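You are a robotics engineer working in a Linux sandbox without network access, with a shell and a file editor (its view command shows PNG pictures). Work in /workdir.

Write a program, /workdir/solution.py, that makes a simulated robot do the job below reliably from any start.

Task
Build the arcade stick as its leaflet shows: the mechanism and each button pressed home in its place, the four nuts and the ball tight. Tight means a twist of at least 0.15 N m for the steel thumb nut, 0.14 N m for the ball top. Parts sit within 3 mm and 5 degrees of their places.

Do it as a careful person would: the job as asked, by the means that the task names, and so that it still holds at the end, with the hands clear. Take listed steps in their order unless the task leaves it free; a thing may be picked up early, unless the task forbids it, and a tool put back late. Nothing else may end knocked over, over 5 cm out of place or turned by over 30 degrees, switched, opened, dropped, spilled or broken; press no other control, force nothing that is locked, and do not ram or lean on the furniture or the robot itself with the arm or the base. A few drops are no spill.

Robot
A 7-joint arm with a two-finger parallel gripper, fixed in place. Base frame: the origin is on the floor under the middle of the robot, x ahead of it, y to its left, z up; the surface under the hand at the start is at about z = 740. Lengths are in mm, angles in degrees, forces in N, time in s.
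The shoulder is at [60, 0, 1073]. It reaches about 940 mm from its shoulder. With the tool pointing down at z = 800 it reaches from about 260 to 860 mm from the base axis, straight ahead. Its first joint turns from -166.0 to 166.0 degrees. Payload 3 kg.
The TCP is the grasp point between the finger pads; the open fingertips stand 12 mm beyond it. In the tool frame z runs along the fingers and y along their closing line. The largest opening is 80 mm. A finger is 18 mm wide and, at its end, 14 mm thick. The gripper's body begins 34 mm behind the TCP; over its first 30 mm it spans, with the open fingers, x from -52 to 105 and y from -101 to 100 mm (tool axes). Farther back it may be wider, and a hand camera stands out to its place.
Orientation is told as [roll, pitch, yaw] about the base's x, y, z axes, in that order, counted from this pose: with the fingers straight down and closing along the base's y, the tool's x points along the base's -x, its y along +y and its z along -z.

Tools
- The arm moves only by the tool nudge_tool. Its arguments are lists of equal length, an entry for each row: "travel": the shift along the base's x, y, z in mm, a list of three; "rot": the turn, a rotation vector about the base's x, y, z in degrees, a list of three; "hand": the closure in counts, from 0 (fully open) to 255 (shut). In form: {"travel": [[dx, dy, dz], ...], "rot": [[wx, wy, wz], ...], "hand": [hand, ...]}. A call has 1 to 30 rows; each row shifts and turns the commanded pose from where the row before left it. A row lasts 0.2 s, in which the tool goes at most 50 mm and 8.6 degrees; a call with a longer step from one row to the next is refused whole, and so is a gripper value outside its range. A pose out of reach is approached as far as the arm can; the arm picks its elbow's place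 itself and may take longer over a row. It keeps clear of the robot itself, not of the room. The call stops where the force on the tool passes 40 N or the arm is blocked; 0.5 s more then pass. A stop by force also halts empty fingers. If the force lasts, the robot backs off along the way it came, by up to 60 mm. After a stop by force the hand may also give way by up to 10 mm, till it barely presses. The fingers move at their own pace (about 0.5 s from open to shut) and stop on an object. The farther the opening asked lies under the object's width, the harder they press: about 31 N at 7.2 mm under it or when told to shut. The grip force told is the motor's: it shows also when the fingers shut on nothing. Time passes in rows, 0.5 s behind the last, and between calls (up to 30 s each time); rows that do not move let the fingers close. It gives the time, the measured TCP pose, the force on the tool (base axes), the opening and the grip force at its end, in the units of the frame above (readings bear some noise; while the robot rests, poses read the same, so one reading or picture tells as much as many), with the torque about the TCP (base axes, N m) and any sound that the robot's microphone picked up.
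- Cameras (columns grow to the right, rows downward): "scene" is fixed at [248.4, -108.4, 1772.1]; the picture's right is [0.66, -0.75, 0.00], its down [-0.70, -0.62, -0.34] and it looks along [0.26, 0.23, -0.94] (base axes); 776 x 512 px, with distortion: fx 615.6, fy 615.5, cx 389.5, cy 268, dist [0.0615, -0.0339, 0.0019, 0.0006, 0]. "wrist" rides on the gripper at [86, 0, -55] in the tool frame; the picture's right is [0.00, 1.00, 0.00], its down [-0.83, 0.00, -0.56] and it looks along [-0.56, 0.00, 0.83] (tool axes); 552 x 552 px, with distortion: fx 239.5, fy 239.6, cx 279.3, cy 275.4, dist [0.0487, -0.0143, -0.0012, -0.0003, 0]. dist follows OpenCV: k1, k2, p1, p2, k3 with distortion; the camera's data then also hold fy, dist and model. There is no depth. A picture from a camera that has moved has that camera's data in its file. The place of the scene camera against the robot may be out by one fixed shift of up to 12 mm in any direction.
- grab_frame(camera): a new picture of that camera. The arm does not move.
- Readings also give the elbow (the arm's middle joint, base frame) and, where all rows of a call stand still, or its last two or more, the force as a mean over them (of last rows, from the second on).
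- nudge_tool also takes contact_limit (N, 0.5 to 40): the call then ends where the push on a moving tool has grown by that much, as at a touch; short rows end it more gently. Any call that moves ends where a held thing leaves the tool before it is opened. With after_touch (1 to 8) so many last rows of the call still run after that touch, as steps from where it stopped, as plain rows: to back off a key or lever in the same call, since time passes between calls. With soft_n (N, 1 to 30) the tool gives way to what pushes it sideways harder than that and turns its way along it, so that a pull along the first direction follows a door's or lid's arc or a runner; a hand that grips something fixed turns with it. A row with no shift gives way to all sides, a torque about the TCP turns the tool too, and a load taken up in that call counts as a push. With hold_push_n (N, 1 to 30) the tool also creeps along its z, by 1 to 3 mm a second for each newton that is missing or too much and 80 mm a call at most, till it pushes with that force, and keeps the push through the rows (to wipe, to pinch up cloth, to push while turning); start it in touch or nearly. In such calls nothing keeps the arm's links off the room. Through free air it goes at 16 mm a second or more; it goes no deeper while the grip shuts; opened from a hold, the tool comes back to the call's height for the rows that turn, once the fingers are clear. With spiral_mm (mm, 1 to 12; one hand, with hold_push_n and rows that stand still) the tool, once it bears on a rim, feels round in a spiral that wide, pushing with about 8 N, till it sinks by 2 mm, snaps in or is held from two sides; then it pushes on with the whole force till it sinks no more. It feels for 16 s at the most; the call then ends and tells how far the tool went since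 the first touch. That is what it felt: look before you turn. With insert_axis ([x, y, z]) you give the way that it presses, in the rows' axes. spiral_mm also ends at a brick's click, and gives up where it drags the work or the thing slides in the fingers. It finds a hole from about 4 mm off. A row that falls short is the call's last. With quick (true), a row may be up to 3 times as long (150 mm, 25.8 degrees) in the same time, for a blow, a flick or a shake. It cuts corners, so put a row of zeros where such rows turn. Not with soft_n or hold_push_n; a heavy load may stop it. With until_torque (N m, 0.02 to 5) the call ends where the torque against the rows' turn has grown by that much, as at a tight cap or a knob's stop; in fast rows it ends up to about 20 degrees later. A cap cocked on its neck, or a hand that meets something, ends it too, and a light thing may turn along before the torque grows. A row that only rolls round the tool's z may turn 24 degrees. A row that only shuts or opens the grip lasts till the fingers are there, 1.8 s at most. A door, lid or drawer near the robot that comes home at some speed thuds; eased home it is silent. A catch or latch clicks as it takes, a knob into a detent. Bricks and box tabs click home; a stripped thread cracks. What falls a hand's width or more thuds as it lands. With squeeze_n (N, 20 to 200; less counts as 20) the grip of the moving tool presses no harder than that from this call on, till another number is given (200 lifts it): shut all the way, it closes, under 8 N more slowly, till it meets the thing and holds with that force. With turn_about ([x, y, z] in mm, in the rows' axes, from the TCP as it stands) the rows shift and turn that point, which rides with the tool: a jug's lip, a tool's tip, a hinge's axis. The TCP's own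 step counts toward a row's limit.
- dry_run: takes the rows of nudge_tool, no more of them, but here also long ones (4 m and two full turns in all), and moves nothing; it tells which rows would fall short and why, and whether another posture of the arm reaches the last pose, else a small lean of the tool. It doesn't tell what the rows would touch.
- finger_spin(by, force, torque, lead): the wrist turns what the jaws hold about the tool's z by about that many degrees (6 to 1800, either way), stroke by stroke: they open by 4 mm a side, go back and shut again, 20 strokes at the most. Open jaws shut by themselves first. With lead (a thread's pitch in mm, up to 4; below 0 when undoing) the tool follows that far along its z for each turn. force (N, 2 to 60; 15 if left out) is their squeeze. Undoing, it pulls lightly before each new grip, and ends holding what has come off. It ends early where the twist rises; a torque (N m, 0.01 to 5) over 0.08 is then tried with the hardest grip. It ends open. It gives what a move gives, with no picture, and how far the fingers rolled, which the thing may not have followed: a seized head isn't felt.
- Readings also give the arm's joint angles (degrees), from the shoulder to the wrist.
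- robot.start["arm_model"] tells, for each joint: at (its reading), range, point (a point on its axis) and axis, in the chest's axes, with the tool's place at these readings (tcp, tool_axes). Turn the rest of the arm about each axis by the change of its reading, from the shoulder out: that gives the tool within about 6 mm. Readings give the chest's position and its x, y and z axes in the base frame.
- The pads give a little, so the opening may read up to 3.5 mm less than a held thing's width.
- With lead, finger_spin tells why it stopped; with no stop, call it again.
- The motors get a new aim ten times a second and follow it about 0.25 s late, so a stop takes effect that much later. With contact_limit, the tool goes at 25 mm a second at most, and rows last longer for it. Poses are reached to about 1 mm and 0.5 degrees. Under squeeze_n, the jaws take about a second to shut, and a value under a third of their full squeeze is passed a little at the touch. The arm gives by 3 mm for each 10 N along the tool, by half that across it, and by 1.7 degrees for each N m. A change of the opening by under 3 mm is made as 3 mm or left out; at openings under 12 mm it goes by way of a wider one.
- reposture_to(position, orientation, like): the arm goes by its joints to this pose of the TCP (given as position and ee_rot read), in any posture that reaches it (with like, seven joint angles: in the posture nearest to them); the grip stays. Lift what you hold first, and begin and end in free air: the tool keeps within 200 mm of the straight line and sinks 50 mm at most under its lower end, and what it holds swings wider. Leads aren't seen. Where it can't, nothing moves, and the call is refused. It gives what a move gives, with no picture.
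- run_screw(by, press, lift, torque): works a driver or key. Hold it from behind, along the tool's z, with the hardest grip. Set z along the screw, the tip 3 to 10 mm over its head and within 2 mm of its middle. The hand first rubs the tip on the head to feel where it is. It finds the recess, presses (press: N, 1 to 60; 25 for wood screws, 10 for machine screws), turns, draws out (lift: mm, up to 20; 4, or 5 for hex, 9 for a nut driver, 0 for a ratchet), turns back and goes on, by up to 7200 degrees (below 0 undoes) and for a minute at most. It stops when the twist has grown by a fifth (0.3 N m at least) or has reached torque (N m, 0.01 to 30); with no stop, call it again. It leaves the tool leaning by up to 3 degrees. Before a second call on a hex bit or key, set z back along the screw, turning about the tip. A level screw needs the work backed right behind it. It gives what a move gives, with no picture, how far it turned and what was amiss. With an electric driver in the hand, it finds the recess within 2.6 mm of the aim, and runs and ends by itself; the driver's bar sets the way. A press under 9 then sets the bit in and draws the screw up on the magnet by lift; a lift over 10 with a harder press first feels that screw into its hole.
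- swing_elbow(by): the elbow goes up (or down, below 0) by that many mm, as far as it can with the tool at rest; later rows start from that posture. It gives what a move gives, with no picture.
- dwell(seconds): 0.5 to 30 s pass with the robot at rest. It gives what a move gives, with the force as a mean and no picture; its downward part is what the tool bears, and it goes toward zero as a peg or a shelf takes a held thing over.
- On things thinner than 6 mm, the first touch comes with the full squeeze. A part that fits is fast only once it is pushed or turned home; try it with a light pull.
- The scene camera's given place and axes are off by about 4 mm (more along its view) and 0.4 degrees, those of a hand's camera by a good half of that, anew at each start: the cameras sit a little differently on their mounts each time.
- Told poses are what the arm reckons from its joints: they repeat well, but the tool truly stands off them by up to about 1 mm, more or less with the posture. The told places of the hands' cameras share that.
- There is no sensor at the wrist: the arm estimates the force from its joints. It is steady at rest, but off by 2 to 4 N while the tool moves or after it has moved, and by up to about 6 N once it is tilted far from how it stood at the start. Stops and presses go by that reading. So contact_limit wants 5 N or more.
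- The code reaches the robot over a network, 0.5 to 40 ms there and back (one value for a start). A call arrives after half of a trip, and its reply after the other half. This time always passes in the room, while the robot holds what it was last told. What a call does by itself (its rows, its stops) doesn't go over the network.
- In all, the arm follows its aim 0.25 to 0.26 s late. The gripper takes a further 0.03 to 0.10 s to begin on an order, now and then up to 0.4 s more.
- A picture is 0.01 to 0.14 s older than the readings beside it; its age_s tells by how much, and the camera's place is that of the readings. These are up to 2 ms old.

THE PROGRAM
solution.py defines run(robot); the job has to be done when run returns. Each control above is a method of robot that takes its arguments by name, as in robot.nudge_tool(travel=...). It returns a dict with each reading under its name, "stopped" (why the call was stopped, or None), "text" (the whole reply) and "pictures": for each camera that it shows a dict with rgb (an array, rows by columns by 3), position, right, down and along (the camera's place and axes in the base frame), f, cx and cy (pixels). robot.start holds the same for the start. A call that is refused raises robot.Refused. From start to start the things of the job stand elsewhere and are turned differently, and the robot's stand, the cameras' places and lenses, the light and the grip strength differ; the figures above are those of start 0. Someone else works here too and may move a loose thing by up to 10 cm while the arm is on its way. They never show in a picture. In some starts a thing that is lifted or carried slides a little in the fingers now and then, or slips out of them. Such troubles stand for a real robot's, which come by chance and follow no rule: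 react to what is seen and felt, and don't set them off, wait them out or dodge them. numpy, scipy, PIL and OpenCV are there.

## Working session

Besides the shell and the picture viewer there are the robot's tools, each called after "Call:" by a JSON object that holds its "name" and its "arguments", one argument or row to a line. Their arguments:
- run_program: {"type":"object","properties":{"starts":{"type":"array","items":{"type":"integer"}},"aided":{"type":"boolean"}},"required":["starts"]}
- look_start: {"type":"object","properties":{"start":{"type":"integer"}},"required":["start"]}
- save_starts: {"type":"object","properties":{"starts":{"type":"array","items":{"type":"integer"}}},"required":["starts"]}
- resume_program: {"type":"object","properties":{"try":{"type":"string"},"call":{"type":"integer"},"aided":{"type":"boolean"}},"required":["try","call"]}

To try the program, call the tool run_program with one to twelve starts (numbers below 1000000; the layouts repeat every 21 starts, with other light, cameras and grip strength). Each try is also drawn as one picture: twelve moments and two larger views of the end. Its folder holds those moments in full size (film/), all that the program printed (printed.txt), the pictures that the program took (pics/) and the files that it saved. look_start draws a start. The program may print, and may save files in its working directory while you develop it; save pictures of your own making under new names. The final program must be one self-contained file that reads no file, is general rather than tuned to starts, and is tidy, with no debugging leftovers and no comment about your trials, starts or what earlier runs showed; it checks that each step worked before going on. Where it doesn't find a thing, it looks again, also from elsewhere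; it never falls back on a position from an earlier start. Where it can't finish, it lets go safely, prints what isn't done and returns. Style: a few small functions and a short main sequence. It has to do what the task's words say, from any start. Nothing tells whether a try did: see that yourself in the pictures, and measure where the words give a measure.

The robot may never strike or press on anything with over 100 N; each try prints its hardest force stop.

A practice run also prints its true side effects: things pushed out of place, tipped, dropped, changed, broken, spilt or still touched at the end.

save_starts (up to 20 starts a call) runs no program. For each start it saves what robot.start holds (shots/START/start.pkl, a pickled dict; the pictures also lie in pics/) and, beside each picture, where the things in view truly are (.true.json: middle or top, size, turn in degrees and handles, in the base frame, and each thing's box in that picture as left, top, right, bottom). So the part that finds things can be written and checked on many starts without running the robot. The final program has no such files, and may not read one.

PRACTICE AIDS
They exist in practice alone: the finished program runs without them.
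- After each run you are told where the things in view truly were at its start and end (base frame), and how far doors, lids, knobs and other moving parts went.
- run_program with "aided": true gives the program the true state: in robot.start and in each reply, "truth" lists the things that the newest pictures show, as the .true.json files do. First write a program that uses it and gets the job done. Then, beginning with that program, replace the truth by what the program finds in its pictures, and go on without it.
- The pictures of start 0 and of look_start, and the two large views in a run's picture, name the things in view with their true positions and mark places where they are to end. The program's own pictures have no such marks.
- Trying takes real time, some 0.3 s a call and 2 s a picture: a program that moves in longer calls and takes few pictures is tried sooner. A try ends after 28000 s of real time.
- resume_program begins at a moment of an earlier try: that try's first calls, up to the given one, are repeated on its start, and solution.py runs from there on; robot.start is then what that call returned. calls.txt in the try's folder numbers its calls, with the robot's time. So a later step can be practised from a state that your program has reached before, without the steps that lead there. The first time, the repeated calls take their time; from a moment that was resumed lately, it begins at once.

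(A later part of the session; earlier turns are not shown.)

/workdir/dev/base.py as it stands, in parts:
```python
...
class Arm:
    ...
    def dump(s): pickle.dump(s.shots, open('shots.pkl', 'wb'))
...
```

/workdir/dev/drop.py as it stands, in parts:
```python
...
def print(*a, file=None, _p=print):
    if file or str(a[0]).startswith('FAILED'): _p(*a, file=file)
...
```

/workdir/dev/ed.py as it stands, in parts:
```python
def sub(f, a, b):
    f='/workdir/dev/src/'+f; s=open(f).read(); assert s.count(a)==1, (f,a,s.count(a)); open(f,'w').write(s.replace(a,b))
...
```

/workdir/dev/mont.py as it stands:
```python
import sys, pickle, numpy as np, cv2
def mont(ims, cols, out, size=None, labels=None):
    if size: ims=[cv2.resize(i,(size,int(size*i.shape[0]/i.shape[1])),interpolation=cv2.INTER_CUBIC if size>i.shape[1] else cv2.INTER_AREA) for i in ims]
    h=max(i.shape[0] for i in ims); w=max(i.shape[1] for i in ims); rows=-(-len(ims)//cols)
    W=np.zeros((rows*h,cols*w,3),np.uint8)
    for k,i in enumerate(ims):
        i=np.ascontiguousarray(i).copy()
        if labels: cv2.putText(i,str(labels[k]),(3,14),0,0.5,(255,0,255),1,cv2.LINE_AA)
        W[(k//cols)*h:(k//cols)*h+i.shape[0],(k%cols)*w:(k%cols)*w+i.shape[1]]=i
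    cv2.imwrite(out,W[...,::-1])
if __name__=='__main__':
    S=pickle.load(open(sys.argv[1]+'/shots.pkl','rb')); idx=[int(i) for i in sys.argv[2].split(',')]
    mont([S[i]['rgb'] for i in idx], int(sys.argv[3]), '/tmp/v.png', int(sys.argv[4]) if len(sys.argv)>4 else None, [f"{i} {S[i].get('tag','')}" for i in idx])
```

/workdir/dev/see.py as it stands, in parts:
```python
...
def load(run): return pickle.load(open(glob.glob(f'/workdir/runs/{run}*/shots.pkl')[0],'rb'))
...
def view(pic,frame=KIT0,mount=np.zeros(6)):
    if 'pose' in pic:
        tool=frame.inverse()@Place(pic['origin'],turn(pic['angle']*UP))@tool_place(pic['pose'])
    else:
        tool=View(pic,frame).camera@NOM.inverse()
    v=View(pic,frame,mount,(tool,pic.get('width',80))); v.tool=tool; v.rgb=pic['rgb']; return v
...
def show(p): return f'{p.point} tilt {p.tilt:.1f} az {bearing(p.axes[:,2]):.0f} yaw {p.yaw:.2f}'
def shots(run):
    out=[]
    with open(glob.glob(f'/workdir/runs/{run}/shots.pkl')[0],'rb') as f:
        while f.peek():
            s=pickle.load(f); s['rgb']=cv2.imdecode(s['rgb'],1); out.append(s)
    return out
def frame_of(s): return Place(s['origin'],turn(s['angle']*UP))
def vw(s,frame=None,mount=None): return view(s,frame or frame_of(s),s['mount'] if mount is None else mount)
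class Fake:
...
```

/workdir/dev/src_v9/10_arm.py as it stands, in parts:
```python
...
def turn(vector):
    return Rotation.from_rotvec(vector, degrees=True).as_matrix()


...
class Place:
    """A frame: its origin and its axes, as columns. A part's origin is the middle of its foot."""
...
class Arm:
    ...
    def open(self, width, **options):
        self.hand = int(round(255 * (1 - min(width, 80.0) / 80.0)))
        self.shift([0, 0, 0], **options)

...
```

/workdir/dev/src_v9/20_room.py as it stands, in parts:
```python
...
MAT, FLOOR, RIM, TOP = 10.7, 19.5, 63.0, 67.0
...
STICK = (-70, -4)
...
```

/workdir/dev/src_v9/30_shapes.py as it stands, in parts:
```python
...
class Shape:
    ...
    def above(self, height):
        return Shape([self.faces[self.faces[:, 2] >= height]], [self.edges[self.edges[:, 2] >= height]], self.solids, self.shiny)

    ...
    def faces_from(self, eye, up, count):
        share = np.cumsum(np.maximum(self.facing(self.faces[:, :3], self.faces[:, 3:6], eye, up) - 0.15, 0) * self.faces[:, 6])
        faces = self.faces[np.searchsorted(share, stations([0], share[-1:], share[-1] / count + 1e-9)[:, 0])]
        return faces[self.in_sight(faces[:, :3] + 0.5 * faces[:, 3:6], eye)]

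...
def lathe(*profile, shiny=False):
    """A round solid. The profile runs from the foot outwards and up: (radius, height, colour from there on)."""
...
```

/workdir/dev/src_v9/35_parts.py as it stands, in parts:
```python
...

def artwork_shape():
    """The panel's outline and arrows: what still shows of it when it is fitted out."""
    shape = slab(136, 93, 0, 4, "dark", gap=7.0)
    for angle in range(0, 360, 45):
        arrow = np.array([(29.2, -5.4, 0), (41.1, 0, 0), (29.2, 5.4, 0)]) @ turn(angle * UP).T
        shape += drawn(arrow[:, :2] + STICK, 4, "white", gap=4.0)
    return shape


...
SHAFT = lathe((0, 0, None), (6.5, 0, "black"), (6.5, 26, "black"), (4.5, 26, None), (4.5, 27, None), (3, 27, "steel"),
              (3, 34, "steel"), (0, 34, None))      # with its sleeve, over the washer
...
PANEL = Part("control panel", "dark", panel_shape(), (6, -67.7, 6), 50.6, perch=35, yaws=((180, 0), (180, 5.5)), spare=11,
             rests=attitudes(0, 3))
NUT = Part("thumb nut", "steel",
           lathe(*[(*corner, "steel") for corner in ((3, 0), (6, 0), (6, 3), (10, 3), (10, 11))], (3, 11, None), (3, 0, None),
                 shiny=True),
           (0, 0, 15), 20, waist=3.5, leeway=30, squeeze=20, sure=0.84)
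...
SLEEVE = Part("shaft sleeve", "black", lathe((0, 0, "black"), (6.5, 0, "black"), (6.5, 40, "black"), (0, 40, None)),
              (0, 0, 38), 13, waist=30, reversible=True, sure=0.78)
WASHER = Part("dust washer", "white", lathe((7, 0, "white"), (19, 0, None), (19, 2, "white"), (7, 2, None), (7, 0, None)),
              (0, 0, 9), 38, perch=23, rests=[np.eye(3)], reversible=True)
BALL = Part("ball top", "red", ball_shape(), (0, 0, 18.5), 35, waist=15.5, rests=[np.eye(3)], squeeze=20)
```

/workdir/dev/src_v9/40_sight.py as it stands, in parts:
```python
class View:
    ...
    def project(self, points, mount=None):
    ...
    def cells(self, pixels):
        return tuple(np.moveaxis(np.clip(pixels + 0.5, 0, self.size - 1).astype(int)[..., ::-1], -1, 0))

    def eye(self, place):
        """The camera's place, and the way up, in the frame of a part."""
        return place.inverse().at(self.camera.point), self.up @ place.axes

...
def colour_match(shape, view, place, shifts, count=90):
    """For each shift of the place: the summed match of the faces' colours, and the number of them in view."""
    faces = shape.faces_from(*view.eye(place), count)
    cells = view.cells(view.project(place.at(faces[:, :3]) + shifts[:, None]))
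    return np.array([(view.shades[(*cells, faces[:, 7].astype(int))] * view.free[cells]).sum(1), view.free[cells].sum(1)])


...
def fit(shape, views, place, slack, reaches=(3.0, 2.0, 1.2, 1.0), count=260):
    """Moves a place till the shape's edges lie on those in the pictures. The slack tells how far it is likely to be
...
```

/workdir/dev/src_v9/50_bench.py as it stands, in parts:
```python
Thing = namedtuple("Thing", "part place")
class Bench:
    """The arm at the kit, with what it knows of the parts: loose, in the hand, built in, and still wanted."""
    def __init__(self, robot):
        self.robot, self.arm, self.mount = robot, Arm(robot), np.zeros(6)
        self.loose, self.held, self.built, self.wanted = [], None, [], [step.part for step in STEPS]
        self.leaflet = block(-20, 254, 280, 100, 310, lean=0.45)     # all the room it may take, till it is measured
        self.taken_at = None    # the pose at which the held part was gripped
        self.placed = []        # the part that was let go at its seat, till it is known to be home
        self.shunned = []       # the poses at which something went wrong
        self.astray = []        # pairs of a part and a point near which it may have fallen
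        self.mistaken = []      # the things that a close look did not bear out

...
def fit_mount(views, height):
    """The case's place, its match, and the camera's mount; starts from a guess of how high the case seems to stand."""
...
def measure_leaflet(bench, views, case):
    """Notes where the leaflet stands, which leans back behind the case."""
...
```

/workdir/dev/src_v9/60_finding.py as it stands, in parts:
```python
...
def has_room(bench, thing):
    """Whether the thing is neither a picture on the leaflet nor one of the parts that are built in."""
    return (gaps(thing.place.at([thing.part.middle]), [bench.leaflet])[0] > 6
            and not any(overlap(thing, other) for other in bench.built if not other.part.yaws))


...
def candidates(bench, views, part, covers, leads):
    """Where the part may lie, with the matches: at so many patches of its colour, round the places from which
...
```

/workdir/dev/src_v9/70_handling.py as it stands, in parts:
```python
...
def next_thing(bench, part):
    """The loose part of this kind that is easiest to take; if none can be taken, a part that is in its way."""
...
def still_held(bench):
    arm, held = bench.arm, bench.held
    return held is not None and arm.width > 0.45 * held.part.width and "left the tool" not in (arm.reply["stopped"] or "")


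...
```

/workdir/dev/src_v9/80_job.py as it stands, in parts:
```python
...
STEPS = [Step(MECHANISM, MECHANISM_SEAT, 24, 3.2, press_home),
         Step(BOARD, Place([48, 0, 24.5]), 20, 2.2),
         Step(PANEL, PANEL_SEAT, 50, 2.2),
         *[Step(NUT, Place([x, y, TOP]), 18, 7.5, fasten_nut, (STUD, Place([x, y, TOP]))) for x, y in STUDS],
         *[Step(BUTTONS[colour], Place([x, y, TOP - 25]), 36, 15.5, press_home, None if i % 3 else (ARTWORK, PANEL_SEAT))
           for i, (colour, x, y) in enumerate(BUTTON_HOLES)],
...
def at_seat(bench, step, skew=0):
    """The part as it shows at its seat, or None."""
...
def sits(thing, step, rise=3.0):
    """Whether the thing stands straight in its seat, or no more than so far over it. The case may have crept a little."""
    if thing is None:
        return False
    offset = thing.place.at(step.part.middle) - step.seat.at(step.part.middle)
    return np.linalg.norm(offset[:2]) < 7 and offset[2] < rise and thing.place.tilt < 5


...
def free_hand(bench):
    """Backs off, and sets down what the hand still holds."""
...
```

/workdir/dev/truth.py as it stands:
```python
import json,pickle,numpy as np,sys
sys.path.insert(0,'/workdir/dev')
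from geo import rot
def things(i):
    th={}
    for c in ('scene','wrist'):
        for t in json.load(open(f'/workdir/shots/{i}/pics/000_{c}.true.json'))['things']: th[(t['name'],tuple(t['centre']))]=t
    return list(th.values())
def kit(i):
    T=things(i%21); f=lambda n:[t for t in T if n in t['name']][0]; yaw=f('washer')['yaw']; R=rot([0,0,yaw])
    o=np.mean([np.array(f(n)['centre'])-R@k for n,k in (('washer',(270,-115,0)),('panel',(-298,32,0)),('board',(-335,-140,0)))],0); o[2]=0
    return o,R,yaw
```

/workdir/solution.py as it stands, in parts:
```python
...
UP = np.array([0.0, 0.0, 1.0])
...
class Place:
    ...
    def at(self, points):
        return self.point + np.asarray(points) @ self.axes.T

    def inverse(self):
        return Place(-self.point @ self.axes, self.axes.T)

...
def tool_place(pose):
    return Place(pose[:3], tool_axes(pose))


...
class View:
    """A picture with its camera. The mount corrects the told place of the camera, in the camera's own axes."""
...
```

View /tmp/v.png

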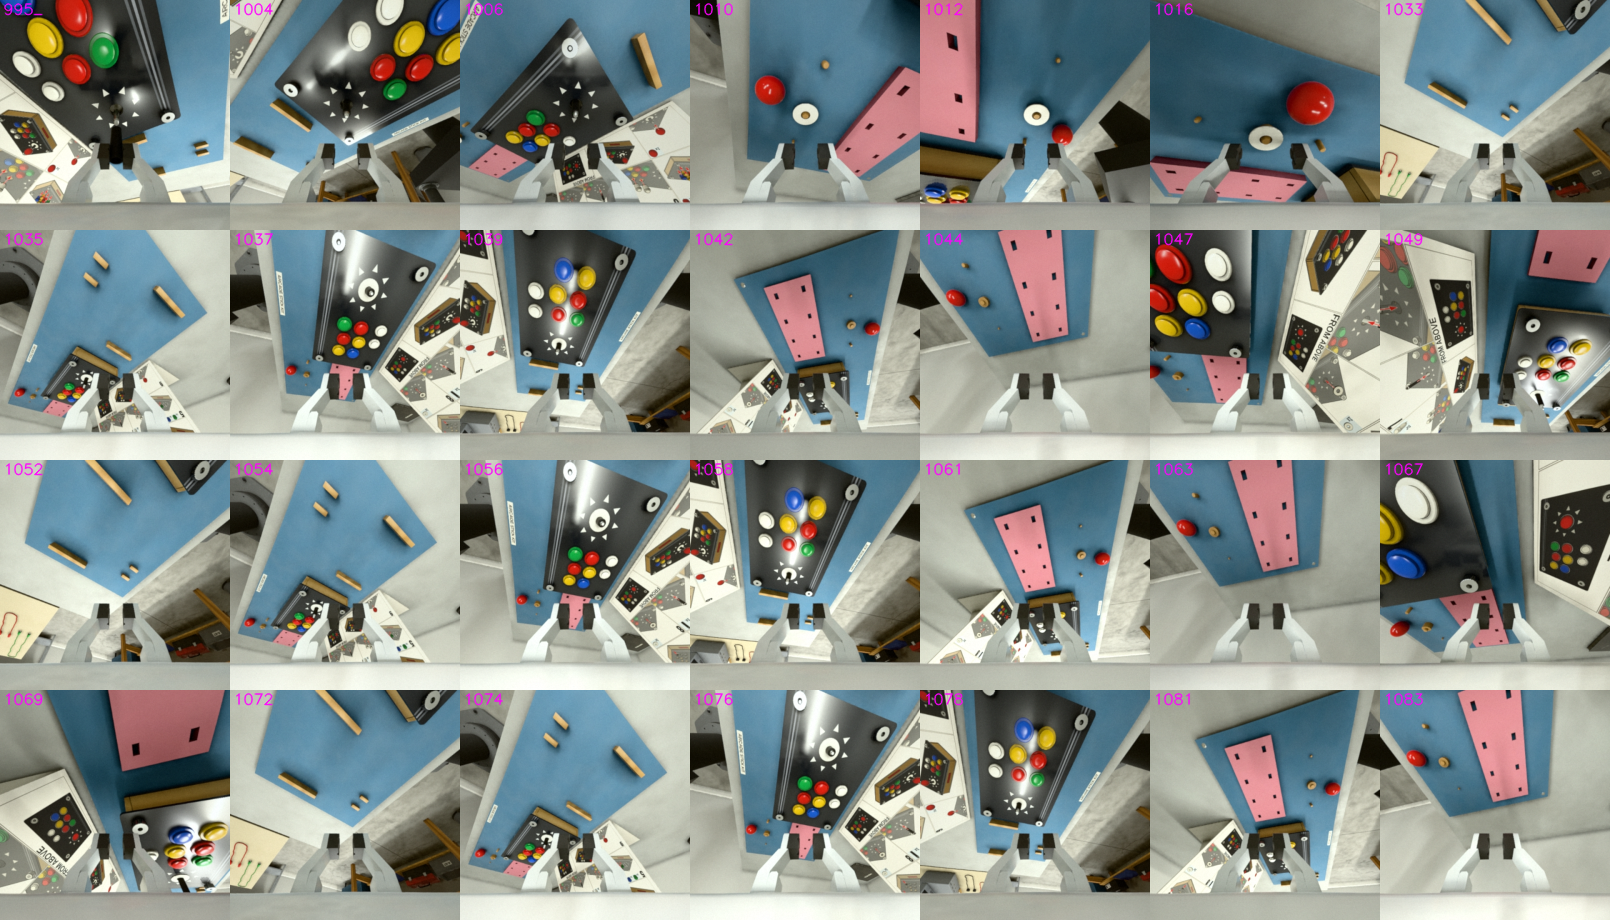

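```bash
cd /workdir && cat > dev/plain.py <<'E'
"""views from the pictures of a run of the tidy build"""
exec(open('/workdir/dev/see.py').read())
import json
def pics(run):
    out={}
    for f in glob.glob(f'/workdir/runs/{run}/pics/*_wrist.png'):
        p=json.load(open(f[:-3]+'json')); p['rgb']=cv2.imread(f)[...,::-1].copy(); out[int(f.split('/')[-1].split('_')[0])]=p
    return dict(sorted(out.items()))
E
cat > /tmp/a.py <<'E'
exec(open('/workdir/dev/plain.py').read())
P=pics('049_start64'); ks=list(P); print(ks[:12])
F=Place([329,570,740],turn([0,0,-45]))
vs=[view(P[k],F) for k in ks[3:7]]
for v in vs: print(v.tool.point)
place,match,mount=max((fit_mount(vs,h) for h in range(-9,10,3)),key=lambda r:r[1]); print(show(place),match,mount)
b=Bench(Fake(1)); b.mount=mount
measure_leaflet(b,vs,place); print(b.leaflet)
b.arm.origin,b.arm.angle=F.point,-45
b.built=[Thing(s.part,s.seat) for s in STEPS[:-2]]; b.wanted=[WASHER,BALL]
pickle.dump((mount,b.leaflet),open('/tmp/m64.pkl','wb'))
def V(k,w=22): P[k]['width']=w; return view(P[k],F,mount)
views=[V(k) for k in (1033,1035,1037,1039,1042,1044)]
b.astray=[(WASHER,np.array([-70,-4,76.]))]
for t,m in sorted(candidates(b,views,WASHER,[],6),key=lambda r:-r[1])[:8]: print(show(t.place),round(m,3),has_room(b,t))
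for k in ks:
    if k>1044 and k<1140: print(k,V(k).tool.point,end='; ')
E
python3 /tmp/a.py
```

```text
[0, 3, 8, 13, 17, 20, 24, 28, 31, 33, 36, 40]
[  1.32  -3.14 194.94]
[  1.49  -2.14 124.95]
[  1.11  -2.67 195.49]
[  0.91  -3.23 125.23]
[-0.21 -0.87  0.  ] tilt 0.0 az 0 yaw 0.10 0.9423042960919936 [ 0.48  0.36  1.05 -0.3   0.1   0.03]
[-15.63 261.87 213.   100.   310.     1.31   0.     0.45]
[-71.89  -3.81  67.68] tilt 1.1 az 148 yaw 12.17 0.874 False
[-183.01  164.46   -0.45] tilt 0.3 az 15 yaw -0.00 0.709 False
[168.19 163.41  -0.05] tilt 1.3 az 98 yaw 0.00 0.632 False
[-337.11 -209.84   -5.43] tilt 54.4 az -90 yaw -11.85 0.616 True
[33.04 65.31 44.94] tilt 54.6 az 46 yaw -16.82 0.588 False
[-377.38 -194.14   21.48] tilt 43.1 az -86 yaw -7.44 0.585 True
[-394.93 -208.38   23.25] tilt 0.7 az 40 yaw -0.00 0.584 True
[ 8.1  53.26 68.71] tilt 62.6 az 119 yaw 15.93 0.571 False
1047 [ 84.99 120.31 158.04]; 1049 [ 83.69 119.59 157.9 ]; 1052 [-290.98  -50.63  230.24]; 1054 [-290.47  -50.23  230.29]; 1056 [ -0.98 -29.54 230.62]; 1058 [ -1.11 -30.13 230.42]; 1061 [328.28   1.37 229.76]; 1063 [329.65   1.04 230.19]; 1067 [132.75  97.24 109.36]; 1069 [131.81  97.29 109.18]; 1072 [-290.69  -50.71  229.95]; 1074 [-290.37  -50.17  230.67]; 1076 [ -0.19 -29.32 230.85]; 1078 [ -1.32 -30.01 230.57]; 1081 [328.46   1.26 230.53]; 1083 [329.47   1.12 230.87]; 1086 [ 429.21 -109.19  180.12]; 1088 [ 429.47 -108.36  179.82]; 1090 [398.3  111.84 179.29]; 1092 [398.86 111.16 179.31]; 1094 [138.81  70.43 180.14]; 1096 [138.34  70.73 180.62]; 1098 [-142.06   69.65  179.98]; 1100 [-141.31   69.96  180.26]; 1102 [-319.13    0.12  180.47]; 1104 [-320.1    -0.12  179.55]; 1106 [-381.17 -130.76  180.44]; 1108 [-380.44 -130.36  180.63]; 1111 [-120.12 -129.45  181.03]; 1113 [-120.57 -130.71  180.4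 ]; 1115 [ 148.73 -128.87  180.73]; 1117 [ 149.66 -129.36  180.93]; 1120 [ 51.03 -85.59 154.  ]; 1122 [ 50.16 -86.34 153.6 ]; 1124 [-291.09  -51.68  230.56]; 1126 [-290.43  -49.98  230.55]; 1129 [ -0.26 -30.01 229.56]; 1131 [ -1.21 -30.06 229.48]; 1134 [328.38   1.6  230.11]; 1136 [329.34   1.18 229.81]; 
```

```bash
cd /workdir && cat dev/rec.py dev/t.py | head -70; grep -n "log(" dev/src/80_job.py | cut -c1-200; nproc
```

```text
import pickle
class Recorder:
    """dev only: keeps every wrist picture with the state in which it was taken"""
    def __init__(self, robot):
        self._robot, self.start, self.Refused, self.tag, self.n, self.bench, self.truth = robot, robot.start, robot.Refused, '', 0, None, None
    def __getattr__(self, name):
        call = getattr(self._robot, name)
        def run(**k):
            r = call(**k); self.n += 1
            if r.get('truth'): self.truth = r['truth']
            if self.bench and 'position' in r:
                a = self.bench.arm; opts = {n: v for n, v in k.items() if n not in ('travel', 'rot', 'hand', 'like', 'position', 'orientation')}
                with open('calls.log', 'a') as f: print(self.n, r['t'], name[:5], len(k.get('travel', [])), opts or '', (np.array(r['position']) - a.origin) @ a.frame, r['ee_rot'], 'w', r['width'], 'F', np.array(r['contact_force']) @ a.frame, 'M', r['moment'], (r['stopped'] or '')[:90], *re.findall(r'heard:.*', r['text']), file=f)
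            if 'heard:' in r.get('text', ''): log('   ~', name, re.findall(r'heard:.*', r['text']))
            if name == 'grab_frame' and k['camera'] == 'wrist' and self.bench:
                a = self.bench.arm; pic = dict(r['pictures']['wrist'])
                pic['rgb'] = cv2.imencode('.png', pic['rgb'])[1]
                pic.update(tag=self.tag, call=self.n, pose=a.pose, width=a.width, origin=a.origin, angle=a.angle, truth=r.get('truth'), mount=self.bench.mount)
                B = self.bench; pic['held'] = B.held and (B.held.part.name, B.held.place.point, B.held.place.axes); pic['loose'] = [(t.part.name, t.place.point, t.place.axes) for t in B.loose]
                with open('shots.pkl', 'ab') as f: pickle.dump(pic, f)
            return r
        return run
def run(robot):
    import time, traceback
    robot = Recorder(robot); bench = robot.bench = Bench(robot); t0 = time.time(); k = -1
    try:
        robot.tag = 'kit'; glimpse_kit(bench); measure_kit(bench)
        log('kit', bench.arm.origin, round(bench.arm.angle, 2), np.round(bench.mount, 2).tolist())
        robot.tag = 'survey'; take_stock(bench)
        for k, step in enumerate(STEPS[:LAST]):
            log('step', k, step.part.name, 'call', robot.n, 't', bench.arm.reply['t'], 'wall', time.strftime('%H:%M:%S'), 'cpu', round(time.process_time())); robot.tag = f'{k}'
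            build_in(bench, step)
        log('DONE', robot.n, bench.arm.reply['t'], bench.arm.clip)
    except Exception as e:
        log('FAILED', traceback.format_exc(), bench.arm.pose, extra(bench.arm)); print('FAILED', k, e)
    with suppress(Failed, robot.Refused): free_hand(bench)
LAST = 18
28:    log('   push', arm.pose[:3], arm.reply['contact_force'], extra(arm))
35:        log('   lowered', round(height, 1), bench.arm.pose[:2] - pose[:2], bench.arm.reply['contact_force'], bench.arm.reply['stopped'] is not None)
51:            log('   dabbed', round(height, 1), bench.arm.pose[:2] - pose[:2], bench.arm.reply['contact_force'], bench.arm.reply['stopped'] is not None)
55:            log('   caught', arm.pose[2] - pose[2], bench.arm.reply['contact_force'], arm.clip)
112:    log('   wring', borne, arm.reply["moment"][2], '=', round(borne - arm.reply["moment"][2], 2), arm.pose[:3])
121:    log('   spin', arm.pose[:3], extra(arm), arm.reply['finger_force'])
184:    log('  at seat', round(match, 2), place.point - seat.point, round(place.tilt, 1), round(wrap(place.yaw - seat.yaw), 1))
246:            log('  NOT HOME')
248:            log('  TROUBLE', trouble, bench.arm.pose, extra(bench.arm), bench.arm.width)
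2
```

```bash
cd /workdir && cat > /tmp/b.py <<'E'
exec(open('/workdir/dev/see.py').read())
def judge(step,views,k):
    part,seat=step.part,step.seat
    shape=part.shape if k<=2 else part.shape.above(TOP-seat.point[2])
    fits=[fit(shape,views,Place(r*UP)@seat,(2,2,3,3,3,3)) for r in np.arange(0,step.short+6,4)]
    place,m,_=max(fits,key=lambda r:r[1]-0.005*(r[0].point-seat.point)[2])
    return m, sits(Thing(part,place),step,step.short+3 if step.fasten else 3)
rows={}
for n in sys.argv[1:]:
    S=shots(f'048_start{n}')
    by={}
    for s in S: by.setdefault(s['tag'],[]).append(s)
    for k,step in enumerate(STEPS):
        full=by[str(k)][-2:]
        empty=by['kit'][-4:-2] if k==0 else by[str(k)][:2] if step.mark else by[str(k-1)][-2:]
        F=frame_of(full[0])
        a=judge(step,[vw(s) for s in full],k); b=judge(step,[vw(s,F) for s in empty],k)
        rows.setdefault(step.part.name,[]).append((a[0],b[0],b[1]))
for name,r in rows.items():
    r=np.array(r); print(f'{name:20s} full min {r[:,0].min():.2f} med {np.median(r[:,0]):.2f} | empty max {r[:,1].max():.2f} med {np.median(r[:,1]):.2f}  max among sitting {np.r_[0,r[r[:,2]>0,1]].max():.2f}')
E
(python3 /tmp/b.py 63 66 67 68 69 71 > /tmp/b1.txt &  python3 /tmp/b.py 74 78 79 81 82 83 > /tmp/b2.txt; wait); cat /tmp/b1.txt; echo; cat /tmp/b2.txt
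```

```text
joystick mechanism   full min 0.83 med 0.87 | empty max 0.41 med 0.39  max among sitting 0.41
encoder board        full min 0.67 med 0.73 | empty max 0.13 med 0.12  max among sitting 0.13
control panel        full min 0.80 med 0.85 | empty max 0.30 med 0.25  max among sitting 0.30
thumb nut            full min 0.91 med 0.98 | empty max 0.55 med 0.39  max among sitting 0.55
green button         full min 0.81 med 0.88 | empty max 0.27 med 0.24  max among sitting 0.27
red button           full min 0.76 med 0.85 | empty max 0.27 med 0.23  max among sitting 0.27
yellow button        full min 0.83 med 0.88 | empty max 0.26 med 0.23  max among sitting 0.25
blue button          full min 0.77 med 0.82 | empty max 0.25 med 0.25  max among sitting 0.25
white button         full min 0.86 med 0.90 | empty max 0.26 med 0.23  max among sitting 0.26
shaft sleeve         full min 0.58 med 0.69 | empty max 0.64 med 0.56  max among sitting 0.64
dust washer          full min 0.76 med 0.80 | empty max 0.20 med 0.14  max among sitting 0.11
ball top             full min 0.88 med 0.94 | empty max 0.16 med 0.13  max among sitting 0.16

joystick mechanism   full min 0.85 med 0.87 | empty max 0.43 med 0.36  max among sitting 0.43
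encoder board        full min 0.73 med 0.75 | empty max 0.17 med 0.13  max among sitting 0.17
control panel        full min 0.84 med 0.85 | empty max 0.28 med 0.26  max among sitting 0.28
thumb nut            full min 0.92 med 0.97 | empty max 0.54 med 0.41  max among sitting 0.54
green button         full min 0.87 med 0.89 | empty max 0.27 med 0.25  max among sitting 0.27
red button           full min 0.83 med 0.87 | empty max 0.26 med 0.23  max among sitting 0.26
yellow button        full min 0.84 med 0.88 | empty max 0.26 med 0.23  max among sitting 0.26
blue button          full min 0.79 med 0.81 | empty max 0.27 med 0.24  max among sitting 0.27
white button         full min 0.89 med 0.91 | empty max 0.28 med 0.23  max among sitting 0.28
shaft sleeve         full min 0.66 med 0.72 | empty max 0.66 med 0.58  max among sitting 0.61
dust washer          full min 0.79 med 0.80 | empty max 0.23 med 0.16  max among sitting 0.09
ball top             full min 0.94 med 0.96 | empty max 0.17 med 0.13  max among sitting 0.17
```

```bash
cd /workdir && cat > /tmp/c.py <<'E'
exec(open('/workdir/dev/see.py').read())
data={}
for n in (63,66,67,68,69,71,74,78,79,81,82,83):
    S=shots(f'048_start{n}'); by={}
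    for s in S: by.setdefault(s['tag'],[]).append(s)
    data[n]=dict(full=by['15'][-2:],mark=by['15'][:2],prev=by['14'][-2:],nut=by['3'][-2:]+by['4'][-2:]+by['5'][-2:]+by['6'][-2:],g=by['7'][-2:]+by['10'][-2:])
pickle.dump(data,open('/tmp/sleeve.pkl','wb'))
ims=[]
for n,d in data.items():
    F=frame_of(d['full'][0])
    for s in d['full']+d['mark']+d['g'][:2]:
        v=vw(s,F); c=v.project(np.array([*STICK,84.])); h=26*239/np.linalg.norm(v.camera.point-[*STICK,84])*1.1
        z=130/(2*h); M=np.array([[z,0,z*(h-c[0])],[0,z,z*(h-c[1])]]); ims.append(cv2.warpAffine(v.rgb,M,(130,130),flags=cv2.INTER_CUBIC))
mont(ims,12,'/tmp/v.png')
E
python3 /tmp/c.py
```

```text
(no output)
```

View /tmp/v.png

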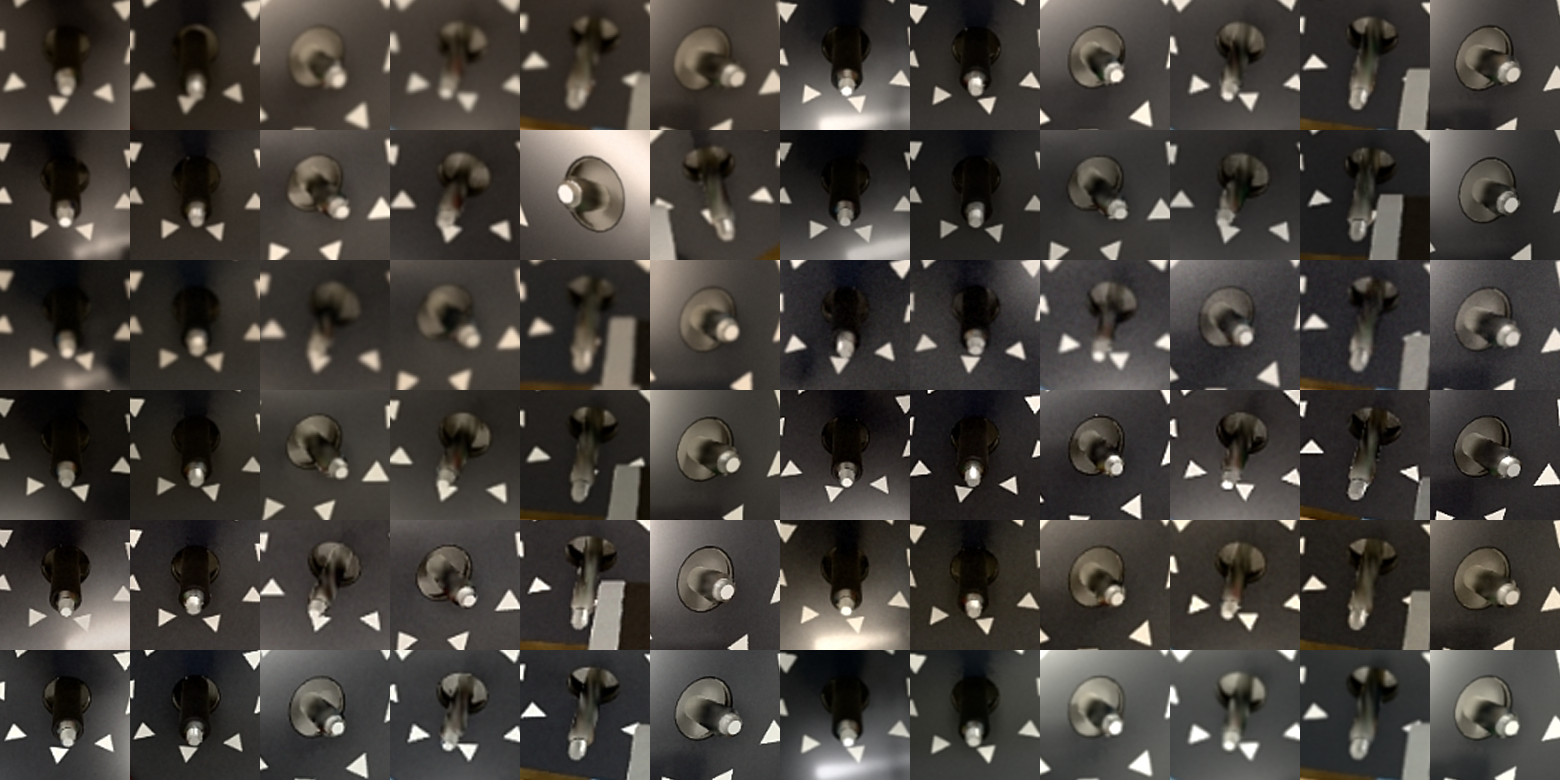

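```bash
cd /workdir && cat > /tmp/d.py <<'E'
exec(open('/workdir/dev/see.py').read())
data=pickle.load(open('/tmp/sleeve.pkl','rb')); step=STEPS[15]; seat=step.seat
jet=lathe((0,0,"jet"),(6.5,0,"jet"),(6.5,40,None),(0,40,None)).above(12)
jet2=lathe((0,0,"jet"),(6.5,0,"jet"),(6.5,40,"jet"),(0,40,None)).above(12)
def judge(shape,views):
    fits=[fit(shape,views,Place(r*UP)@seat,(2,2,3,3,3,3)) for r in np.arange(0,step.short+6,4)]
    place,m,_=max(fits,key=lambda r:r[1]-0.005*(r[0].point-seat.point)[2])
    c=sum(colour_match(jet,v,seat,np.zeros((1,3)),300) for v in views)[:,0]
    br=np.median(np.concatenate([v.image[v.cells(v.project(seat.at(jet.faces_from(*v.eye(seat),100)[:,:3])))].max(1) for v in views]))/200
    return f'{m:.2f}{"s" if sits(Thing(SLEEVE,place),step) else " "} c{c[0]/c[1]:.2f} b{br:.2f}', place
def load64():
    pass
for n,d in data.items():
    F=frame_of(d['full'][0]); out=[]
    for ss in (d['full'],d['mark'],d['g'][:2],d['prev']):
        vs=[vw(s,F) for s in ss]; r=judge(jet,vs); out.append(r[0]+' '+judge(jet2,vs)[0][:5]+' '+judge(SLEEVE.shape.above(12),vs)[0][:5]+(f' z{r[1].point[2]-55:.1f} t{r[1].tilt:.1f}' if ss is d['full'] else ''))
    print(n,' | '.join(out))
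E
python3 /tmp/d.py
```

```text
63 0.70s c0.99 b0.08 0.57s 0.61s z-0.3 t1.4 | 0.29s c0.08 b0.38 0.27  0.52  | 0.29s c0.19 b0.38 0.31s 0.51s | 0.00s c0.34 b0.44 0.00s 0.00s
66 0.80  c1.00 b0.05 0.69s 0.73s z3.5 t0.9 | 0.40  c0.34 b0.28 0.40  0.58  | 0.35  c0.30 b0.32 0.37s 0.58  | 0.43  c0.39 b0.39 0.50  0.66 
67 0.81s c1.00 b0.07 0.68s 0.72s z2.2 t0.2 | 0.37  c0.30 b0.28 0.36  0.57  | 0.46  c0.19 b0.39 0.35  0.53  | 0.39  c0.25 b0.36 0.37s 0.56s
68 0.82s c1.00 b0.04 0.70s 0.73s z3.0 t1.1 | 0.47s c0.46 b0.24 0.48s 0.64s | 0.39  c0.10 b0.41 0.46s 0.65s | 0.53s c0.43 b0.32 0.47s 0.62s
69 0.69  c1.00 b0.03 0.53s 0.58s z3.1 t3.3 | 0.42  c0.47 b0.23 0.36  0.53  | 0.33  c0.15 b0.36 0.36  0.57  | 0.40  c0.47 b0.23 0.37s 0.56s
71 0.76  c1.00 b0.04 0.63s 0.66s z3.1 t1.4 | 0.37s c0.26 b0.33 0.34s 0.55s | 0.37s c0.31 b0.28 0.39s 0.59s | 0.36  c0.44 b0.25 0.39s 0.57s
74 0.76  c1.00 b0.05 0.63s 0.66s z3.6 t1.2 | 0.44  c0.46 b0.22 0.46  0.66  | 0.38s c0.27 b0.36 0.45s 0.60s | 0.39  c0.29 b0.39 0.41s 0.52s
78 0.79s c1.00 b0.06 0.68s 0.71s z1.9 t2.4 | 0.45  c0.41 b0.27 0.46s 0.59s | 0.41  c0.41 b0.26 0.44s 0.61s | 0.00s c0.29 b0.58 0.00s 0.00s
79 0.85s c1.00 b0.08 0.76s 0.79s z1.3 t1.3 | 0.42  c0.35 b0.27 0.39s 0.61s | 0.37s c0.20 b0.34 0.38  0.59s | 0.38  c0.38 b0.28 0.36s 0.52s
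81 0.82  c1.00 b0.06 0.71s 0.73s z3.2 t0.8 | 0.39  c0.29 b0.29 0.40  0.58s | 0.30s c0.22 b0.32 0.33s 0.54s | 0.46  c0.35 b0.46 0.50s 0.65s
82 0.80  c0.99 b0.05 0.68s 0.71s z3.2 t0.5 | 0.36s c0.22 b0.33 0.36s 0.58s | 0.32  c0.26 b0.33 0.40s 0.60s | 0.56s c0.34 b0.44 0.54  0.66 
83 0.81s c1.00 b0.04 0.71s 0.73s z2.4 t0.6 | 0.37  c0.24 b0.33 0.34  0.56  | 0.38  c0.37 b0.28 0.37  0.53  | 0.44s c0.35 b0.45 0.51s 0.67s
```

```bash
cd /workdir && cat > /tmp/d.py <<'E'
exec(open('/workdir/dev/see.py').read())
data=pickle.load(open('/tmp/sleeve.pkl','rb')); step=STEPS[15]; seat=step.seat
shapes={'now':SLEEVE.shape.above(12),
 'tip':lathe((0,0,None),(6.5,0,"jet"),(6.5,40,None),(4.5,40,None),(4.5,41,None),(3,41,"steel"),(3,48,"steel"),(0,48,None)).above(12),
 'tip2':lathe((0,0,None),(6.5,0,"jet"),(6.5,40,"jet"),(4.5,40,None),(4.5,41,None),(3,41,"steel"),(3,48,"steel"),(0,48,None)).above(12),
 'tip3':lathe((0,0,None),(6.5,0,"jet"),(6.5,40,None),(4.5,40,None),(4.5,41,None),(3,41,None),(3,48,"steel"),(0,48,None)).above(12),
 'notop':lathe((0,0,None),(6.5,0,"jet"),(6.5,40,None),(3,40,None),(3,48,None),(0,48,None)).above(12)}
def judge(shape,views):
    fits=[fit(shape,views,Place(r*UP)@seat,(2,2,3,3,3,3)) for r in np.arange(0,step.short+6,4)]
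    place,m,_=max(fits,key=lambda r:r[1]-0.005*(r[0].point-seat.point)[2])
    return m,(place.at(SLEEVE.middle)-seat.at(SLEEVE.middle))[2],place.tilt
V={n:[[vw(s,frame_of(d['full'][0])) for s in ss] for ss in (d['full'],d['mark'],d['g'][:2],d['prev'])] for n,d in data.items()}
P=None
for name,shape in shapes.items():
    r=np.array([[judge(shape,vs) for vs in row] for row in V.values()])
    print(name,'\n full m',r[:,0,0],'\n z',r[:,0,1],'\n tilt',r[:,0,2],'\n empty max',r[:,1:,0].max(0))
E
python3 /tmp/d.py
```

```text
now 
 full m [0.61 0.73 0.72 0.73 0.58 0.66 0.66 0.71 0.79 0.73 0.71 0.73] 
 z [-0.34  1.29  1.58 -1.32  1.83 -1.43  1.39 -2.7   0.96  1.38  0.43  1.06] 
 tilt [0.53 0.71 0.31 0.18 4.65 1.22 1.33 0.58 0.92 0.17 0.31 0.45] 
 empty max [0.66 0.65 0.67]
tip 
 full m [0.73 0.8  0.81 0.82 0.72 0.8  0.77 0.79 0.83 0.82 0.8  0.82] 
 z [ 3.3   0.71  0.78 -0.41 -0.26  1.11  0.91  0.03  1.41  2.99  2.24 -0.15] 
 tilt [0.57 1.   0.14 1.28 2.8  0.92 2.17 0.99 1.73 0.61 0.58 1.01] 
 empty max [0.65 0.63 0.55]
tip2 
 full m [0.73 0.82 0.81 0.83 0.74 0.8  0.81 0.78 0.85 0.81 0.8  0.84] 
 z [1.66 0.22 0.35 0.59 0.18 0.07 0.22 0.24 0.16 1.03 0.56 0.15] 
 tilt [1.11 0.18 0.55 0.59 0.62 1.3  0.81 0.88 0.78 0.37 0.19 0.37] 
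 empty max [0.59 0.54 0.52]
tip3 
 full m [0.72 0.82 0.79 0.78 0.69 0.77 0.77 0.78 0.85 0.83 0.79 0.82] 
 z [ 0.06  0.67 -0.9  -1.54  0.41  0.63 -0.3   0.9   0.38  1.84  0.4   0.73] 
 tilt [0.84 2.88 2.82 1.3  1.77 2.13 0.94 2.12 2.67 1.72 2.63 2.95] 
 empty max [0.61 0.64 0.52]
notop 
 full m [0.68 0.81 0.8  0.8  0.67 0.75 0.76 0.79 0.85 0.82 0.78 0.8 ] 
 z [-0.34  4.05  1.63  2.79  3.22  3.95  4.39  1.96  1.95  2.35  2.52  3.6 ] 
 tilt [1.28 1.59 1.76 1.1  0.87 1.13 1.21 1.63 0.61 1.44 0.64 0.59] 
 empty max [0.46 0.46 0.53]
```

```bash
cd /workdir && grep -n "SHAFT = " -A1 dev/src/35_parts.py && sed -n 176,232p dev/src/80_job.py && grep -n "def fetch" -A18 dev/src/70_handling.py
```

```text
51:SHAFT = lathe((0, 0, None), (6.5, 0, "black"), (6.5, 26, "black"), (4.5, 26, None), (4.5, 27, None), (3, 27, "steel"),
52-              (3, 34, "steel"), (0, 34, None))      # with its sleeve, over the washer

def at_seat(bench, step, skew=0):
    """The part as it shows at its seat, or None."""
    part, seat = step.part, step.seat
    shape = part.shape if PANEL in bench.wanted else part.shape.above(TOP - seat.point[2])
    views = bench.look_round(seat.at(part.middle), 70 + part.radius / 2 + part.height / 2, skew=skew)
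    fits = [fit(shape, views, Place(rise * UP) @ seat, (2, 2, 3, 3, 3, 3)) for rise in np.arange(0, step.short + 6, 4)]
    place, match, _ = max(fits, key=lambda result: result[1] - 0.005 * (result[0].point - seat.point)[2])
    log('  at seat', round(match, 2), place.point - seat.point, round(place.tilt, 1), round(wrap(place.yaw - seat.yaw), 1))
    return Thing(part, place) if match > (0.75 if part is NUT else 0.55) else None     # a bare stud is much like a nut


def sits(thing, step, rise=3.0):
    """Whether the thing stands straight in its seat, or no more than so far over it. The case may have crept a little."""
    if thing is None:
        return False
    offset = thing.place.at(step.part.middle) - step.seat.at(step.part.middle)
    return np.linalg.norm(offset[:2]) < 7 and offset[2] < rise and thing.place.tilt < 5


def note_astray(bench, part, points):
    bench.astray += [(part, np.r_[point[:2], bench.ground(point)[0] + part.middle[2] + 8]) for point in points]


def free_hand(bench):
    """Backs off, and sets down what the hand still holds."""
    arm = bench.arm
    if not still_held(bench):
        if bench.held:
            way = stations(bench.taken_at[:3], arm.pose[:3], 50)
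            note_astray(bench, bench.held.part, [(Place(point - arm.pose[:3]) @ tool_place(arm.pose) @ bench.held.place).point
                                                 for point in way[-4:]])
        bench.held = None
        arm.open(arm.width + 6, squeeze_n=200)
    if not arm.shift(25 * UP, step=4.0, contact_limit=15) and bench.held:
        bench.placed = [release(bench)]
    if bench.held:
        set_down(bench)


def recover(bench, step, attempt):
    """After a mishap: frees the hand, and finds out where the part has got to."""
    free_hand(bench)
    if bench.placed:
        thing = at_seat(bench, step, skew=45)
        bench.placed = [thing] if sits(thing, step, step.short + 3 if step.fasten else 3) else []
        bench.loose += [thing] if thing and not bench.placed else []
        note_astray(bench, step.part, [] if bench.placed else [step.seat.point])
    if not bench.placed and (attempt % 2 == 0 or len(bench.loose) < len(bench.wanted)):
        take_stock(bench)


def build_in(bench, step):
    """Fetches a part, puts it in and fastens it; tries again till it is felt and seen to be home."""
    for attempt in range(7):
        try:
            if attempt:
284:def fetch(bench, part):
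285-    """Ends with the part in the hand, upright and taken straight from above."""
286-    for _ in range(8):
287-        thing = find(bench, part)
288-        grip = choose_grip(bench, thing)
289-        log('  take', thing.part.name, show(thing.place), grip and (grip.pose, round(grip.opening), round(grip.cost)))
290-        if grip:
291-            take(bench, thing, grip)
292-            if grip.straight and thing.part is part:
293-                return
294-            set_down(bench)
295-        elif next_thing(bench, part) is thing:
296-            break
297-    raise Failed(f"there is no way to take the {part.name} upright")
```

```bash
cd /workdir && python3 - <<'E'
import sys; sys.path.insert(0,'dev')
from ed import sub
sub('35_parts.py','''SHAFT = lathe((0, 0, None), (6.5, 0, "black"), (6.5, 26, "black"), (4.5, 26, None), (4.5, 27, None), (3, 27, "steel"),
              (3, 34, "steel"), (0, 34, None))      # with its sleeve, over the washer
''','''SHAFT = sleeved_shaft(26, "black")      # what stands out of the washer
''')
sub('35_parts.py','''def artwork_shape():
''','''def sleeved_shaft(length, colour):
    """So much of the sleeve, with the shaft's tip over it."""
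    return lathe((0, 0, None), (6.5, 0, colour), (6.5, length, colour), (4.5, length, None), (4.5, length + 1, None),
                 (3, length + 1, "steel"), (3, length + 8, "steel"), (0, length + 8, None))


def artwork_shape():
''')
sub('80_job.py','''    shape = part.shape if PANEL in bench.wanted else part.shape.above(TOP - seat.point[2])
''','''    shape = sleeved_shaft(part.height, "jet") if part is SLEEVE else part.shape
    if PANEL not in bench.wanted:
        shape = shape.above(TOP - seat.point[2])
''')
sub('80_job.py','''    return Thing(part, place) if match > (0.75 if part is NUT else 0.55) else None     # a bare stud is much like a nut
''','''    least = {NUT: 0.75, SLEEVE: 0.63}.get(part, 0.55)     # the bare stud and shaft are much like these two
    return Thing(part, place) if match > least else None
''')
sub('80_job.py','''def recover(bench, step, attempt):
    """After a mishap: frees the hand, and finds out where the part has got to."""
    free_hand(bench)
    if bench.placed:
''','''def lost_over(bench, seat):
    """Whether the part has left the fingers so near to its seat that it may have fallen in."""
    if bench.held is None or still_held(bench):
        return False
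    return np.linalg.norm(((tool_place(bench.arm.pose) @ bench.held.place).point - seat.point)[:2]) < 40


def recover(bench, step, attempt):
    """After a mishap: frees the hand, and finds out where the part has got to."""
    lost = lost_over(bench, step.seat)
    free_hand(bench)
    if bench.placed or lost:
''')
sub('70_handling.py','''        elif next_thing(bench, part) is thing:
            break
''','''        elif next_thing(bench, part) is thing:
            bench.mistaken.append(thing)
            break
''')
sub('50_bench.py','''# the things that a close look did not bear out''','''# the things that a close look did not bear out, or that no grip fits''')
E
python3 dev/final.py; python3 - <<'E'
import sys; sys.path.insert(0,'/workdir/dev')
import importlib.util, numpy as np
def ld(p):
    s=importlib.util.spec_from_file_location('m'+str(len(p)),p); m=importlib.util.module_from_spec(s); sys.modules[s.name]=m; s.loader.exec_module(m); return m
a,b=ld('/workdir/dev/solution_049.py'),ld('/workdir/solution.py')
print(np.array_equal(a.SHAFT.edges,b.SHAFT.edges),np.array_equal(a.SHAFT.faces,b.SHAFT.faces), b.SLEEVE.height)
E
cat > /tmp/e.py <<'E'
exec(open('/workdir/dev/plain.py').read())
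ends={64:(329,570,-45),65:(635,222,-90.2),70:(399,498,-45.5),72:(362,533,-45),73:(686,120,-90.3),75:(399,499,-45.2),76:(585,170,-90.5),77:(399,568,-45),80:(433,534,-45),87:(364,605,-45),89:(398,500,-45.3),90:(436,534,-45)}
log=lambda *a: print('   ',*a)
for n in map(int,sys.argv[1:]):
    x,y,yaw=ends[n]; P=pics(f'049_start{n}'); ks=list(P); F=Place([x,y,740],turn([0,0,yaw]))
    vs=[view(P[k],F) for k in ks[3:7]]
    place,match,mount=max((fit_mount(vs,h) for h in range(-9,10,3)),key=lambda r:r[1])
    tool=lambda k:(View(P[k],F).camera@NOM.inverse()).point
    b=Bench(Fake(n%21)); b.wanted=[SLEEVE,WASHER,BALL]
    for step,z,w in ((STEPS[15],None,23),(STEPS[16],None,48)):
        target=step.seat.at(step.part.middle)+(70+step.part.radius/2+step.part.height/2)*UP
        sel=[k for k in ks[len(ks)//2:] if np.linalg.norm((tool(k)-target)*[1,1,2])<9][:2]
        if n==64 and step.part is WASHER: sel=[1037,1039]; w=22
        for k in sel: P[k]['width']=w
        b.look_round=lambda *a,**k_:[view(P[k],F,mount) for k in sel]
        print(n,step.part.name,sel,end=''); t=at_seat(b,step); 
        if not sits(t,step): print('   NOT SITTING')
E
(python3 /tmp/e.py 64 65 70 72 73 75 > /tmp/e1.txt 2>&1 & python3 /tmp/e.py 76 77 80 87 89 90 > /tmp/e2.txt 2>&1; wait); cat /tmp/e1.txt /tmp/e2.txt
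```

```text
1743 lines; longest 130
undefined set()
True True 40.0
64 shaft sleeve []      at seat 0.0 [0. 0. 0.] 0.0 0.0
   NOT SITTING
64 dust washer [1037, 1039]      at seat 0.88 [-1.44 -0.    1.28] 0.7 -0.0
65 shaft sleeve [1000, 1002]      at seat 0.76 [ 0.75 -0.12 -0.08] 1.4 -0.0
65 dust washer [991, 1041]      at seat 0.51 [1.97 0.98 1.05] 0.5 0.0
   NOT SITTING
70 shaft sleeve [999, 1001]      at seat 0.79 [ 1.42 -1.22 -0.  ] 2.6 -0.0
70 dust washer [992, 1031]      at seat 0.44 [ 0.32 -0.11  1.81] 0.7 -0.0
   NOT SITTING
72 shaft sleeve [944, 946]      at seat 0.76 [-0.8   0.83  0.68] 1.4 0.0
72 dust washer [937, 975]      at seat 0.45 [0.09 0.42 0.84] 1.1 0.0
   NOT SITTING
73 shaft sleeve [999, 1001]      at seat 0.77 [0.16 0.2  0.07] 1.2 0.1
73 dust washer [992, 1027]      at seat 0.44 [ 0.27 -0.42  0.46] 0.4 0.0
   NOT SITTING
75 shaft sleeve [1163, 1165]      at seat 0.8 [-0.41  0.34  0.05] 1.4 0.2
75 dust washer [1153, 1194]      at seat 0.49 [ 0.08 -0.23  2.06] 0.8 0.0
   NOT SITTING
76 shaft sleeve [931, 933]      at seat 0.83 [-1.22  0.69 -0.03] 1.3 0.0
76 dust washer [919, 961]      at seat 0.52 [-0.39  0.27  0.32] 0.4 0.0
   NOT SITTING
77 shaft sleeve [957, 960]      at seat 0.83 [-0.2   0.2   0.88] 0.5 -0.2
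77 dust washer [945, 999]      at seat 0.44 [-1.62  0.28 -0.18] 0.4 -0.0
   NOT SITTING
80 shaft sleeve [1154, 1157]      at seat 0.81 [-0.6   0.45 -0.47] 2.0 0.0
80 dust washer [1146, 1183]      at seat 0.45 [-0.27  0.73  0.61] 0.4 0.0
   NOT SITTING
87 shaft sleeve [1058, 1060]      at seat 0.84 [-0.67 -0.17  0.46] 0.6 0.2
87 dust washer [1051, 1088]      at seat 0.47 [-0.78 -0.01  0.35] 0.5 0.0
   NOT SITTING
89 shaft sleeve [974, 977]      at seat 0.8 [-0.56 -0.5   0.11] 1.6 0.0
89 dust washer [966, 1013]      at seat 0.45 [1.15 0.96 3.73] 0.6 -0.0
   NOT SITTING
90 shaft sleeve [950, 953]      at seat 0.83 [-0.23  0.3  -0.15] 0.7 0.0
90 dust washer [943, 981]      at seat 0.47 [0.73 0.37 2.76] 2.2 -0.0
   NOT SITTING
```

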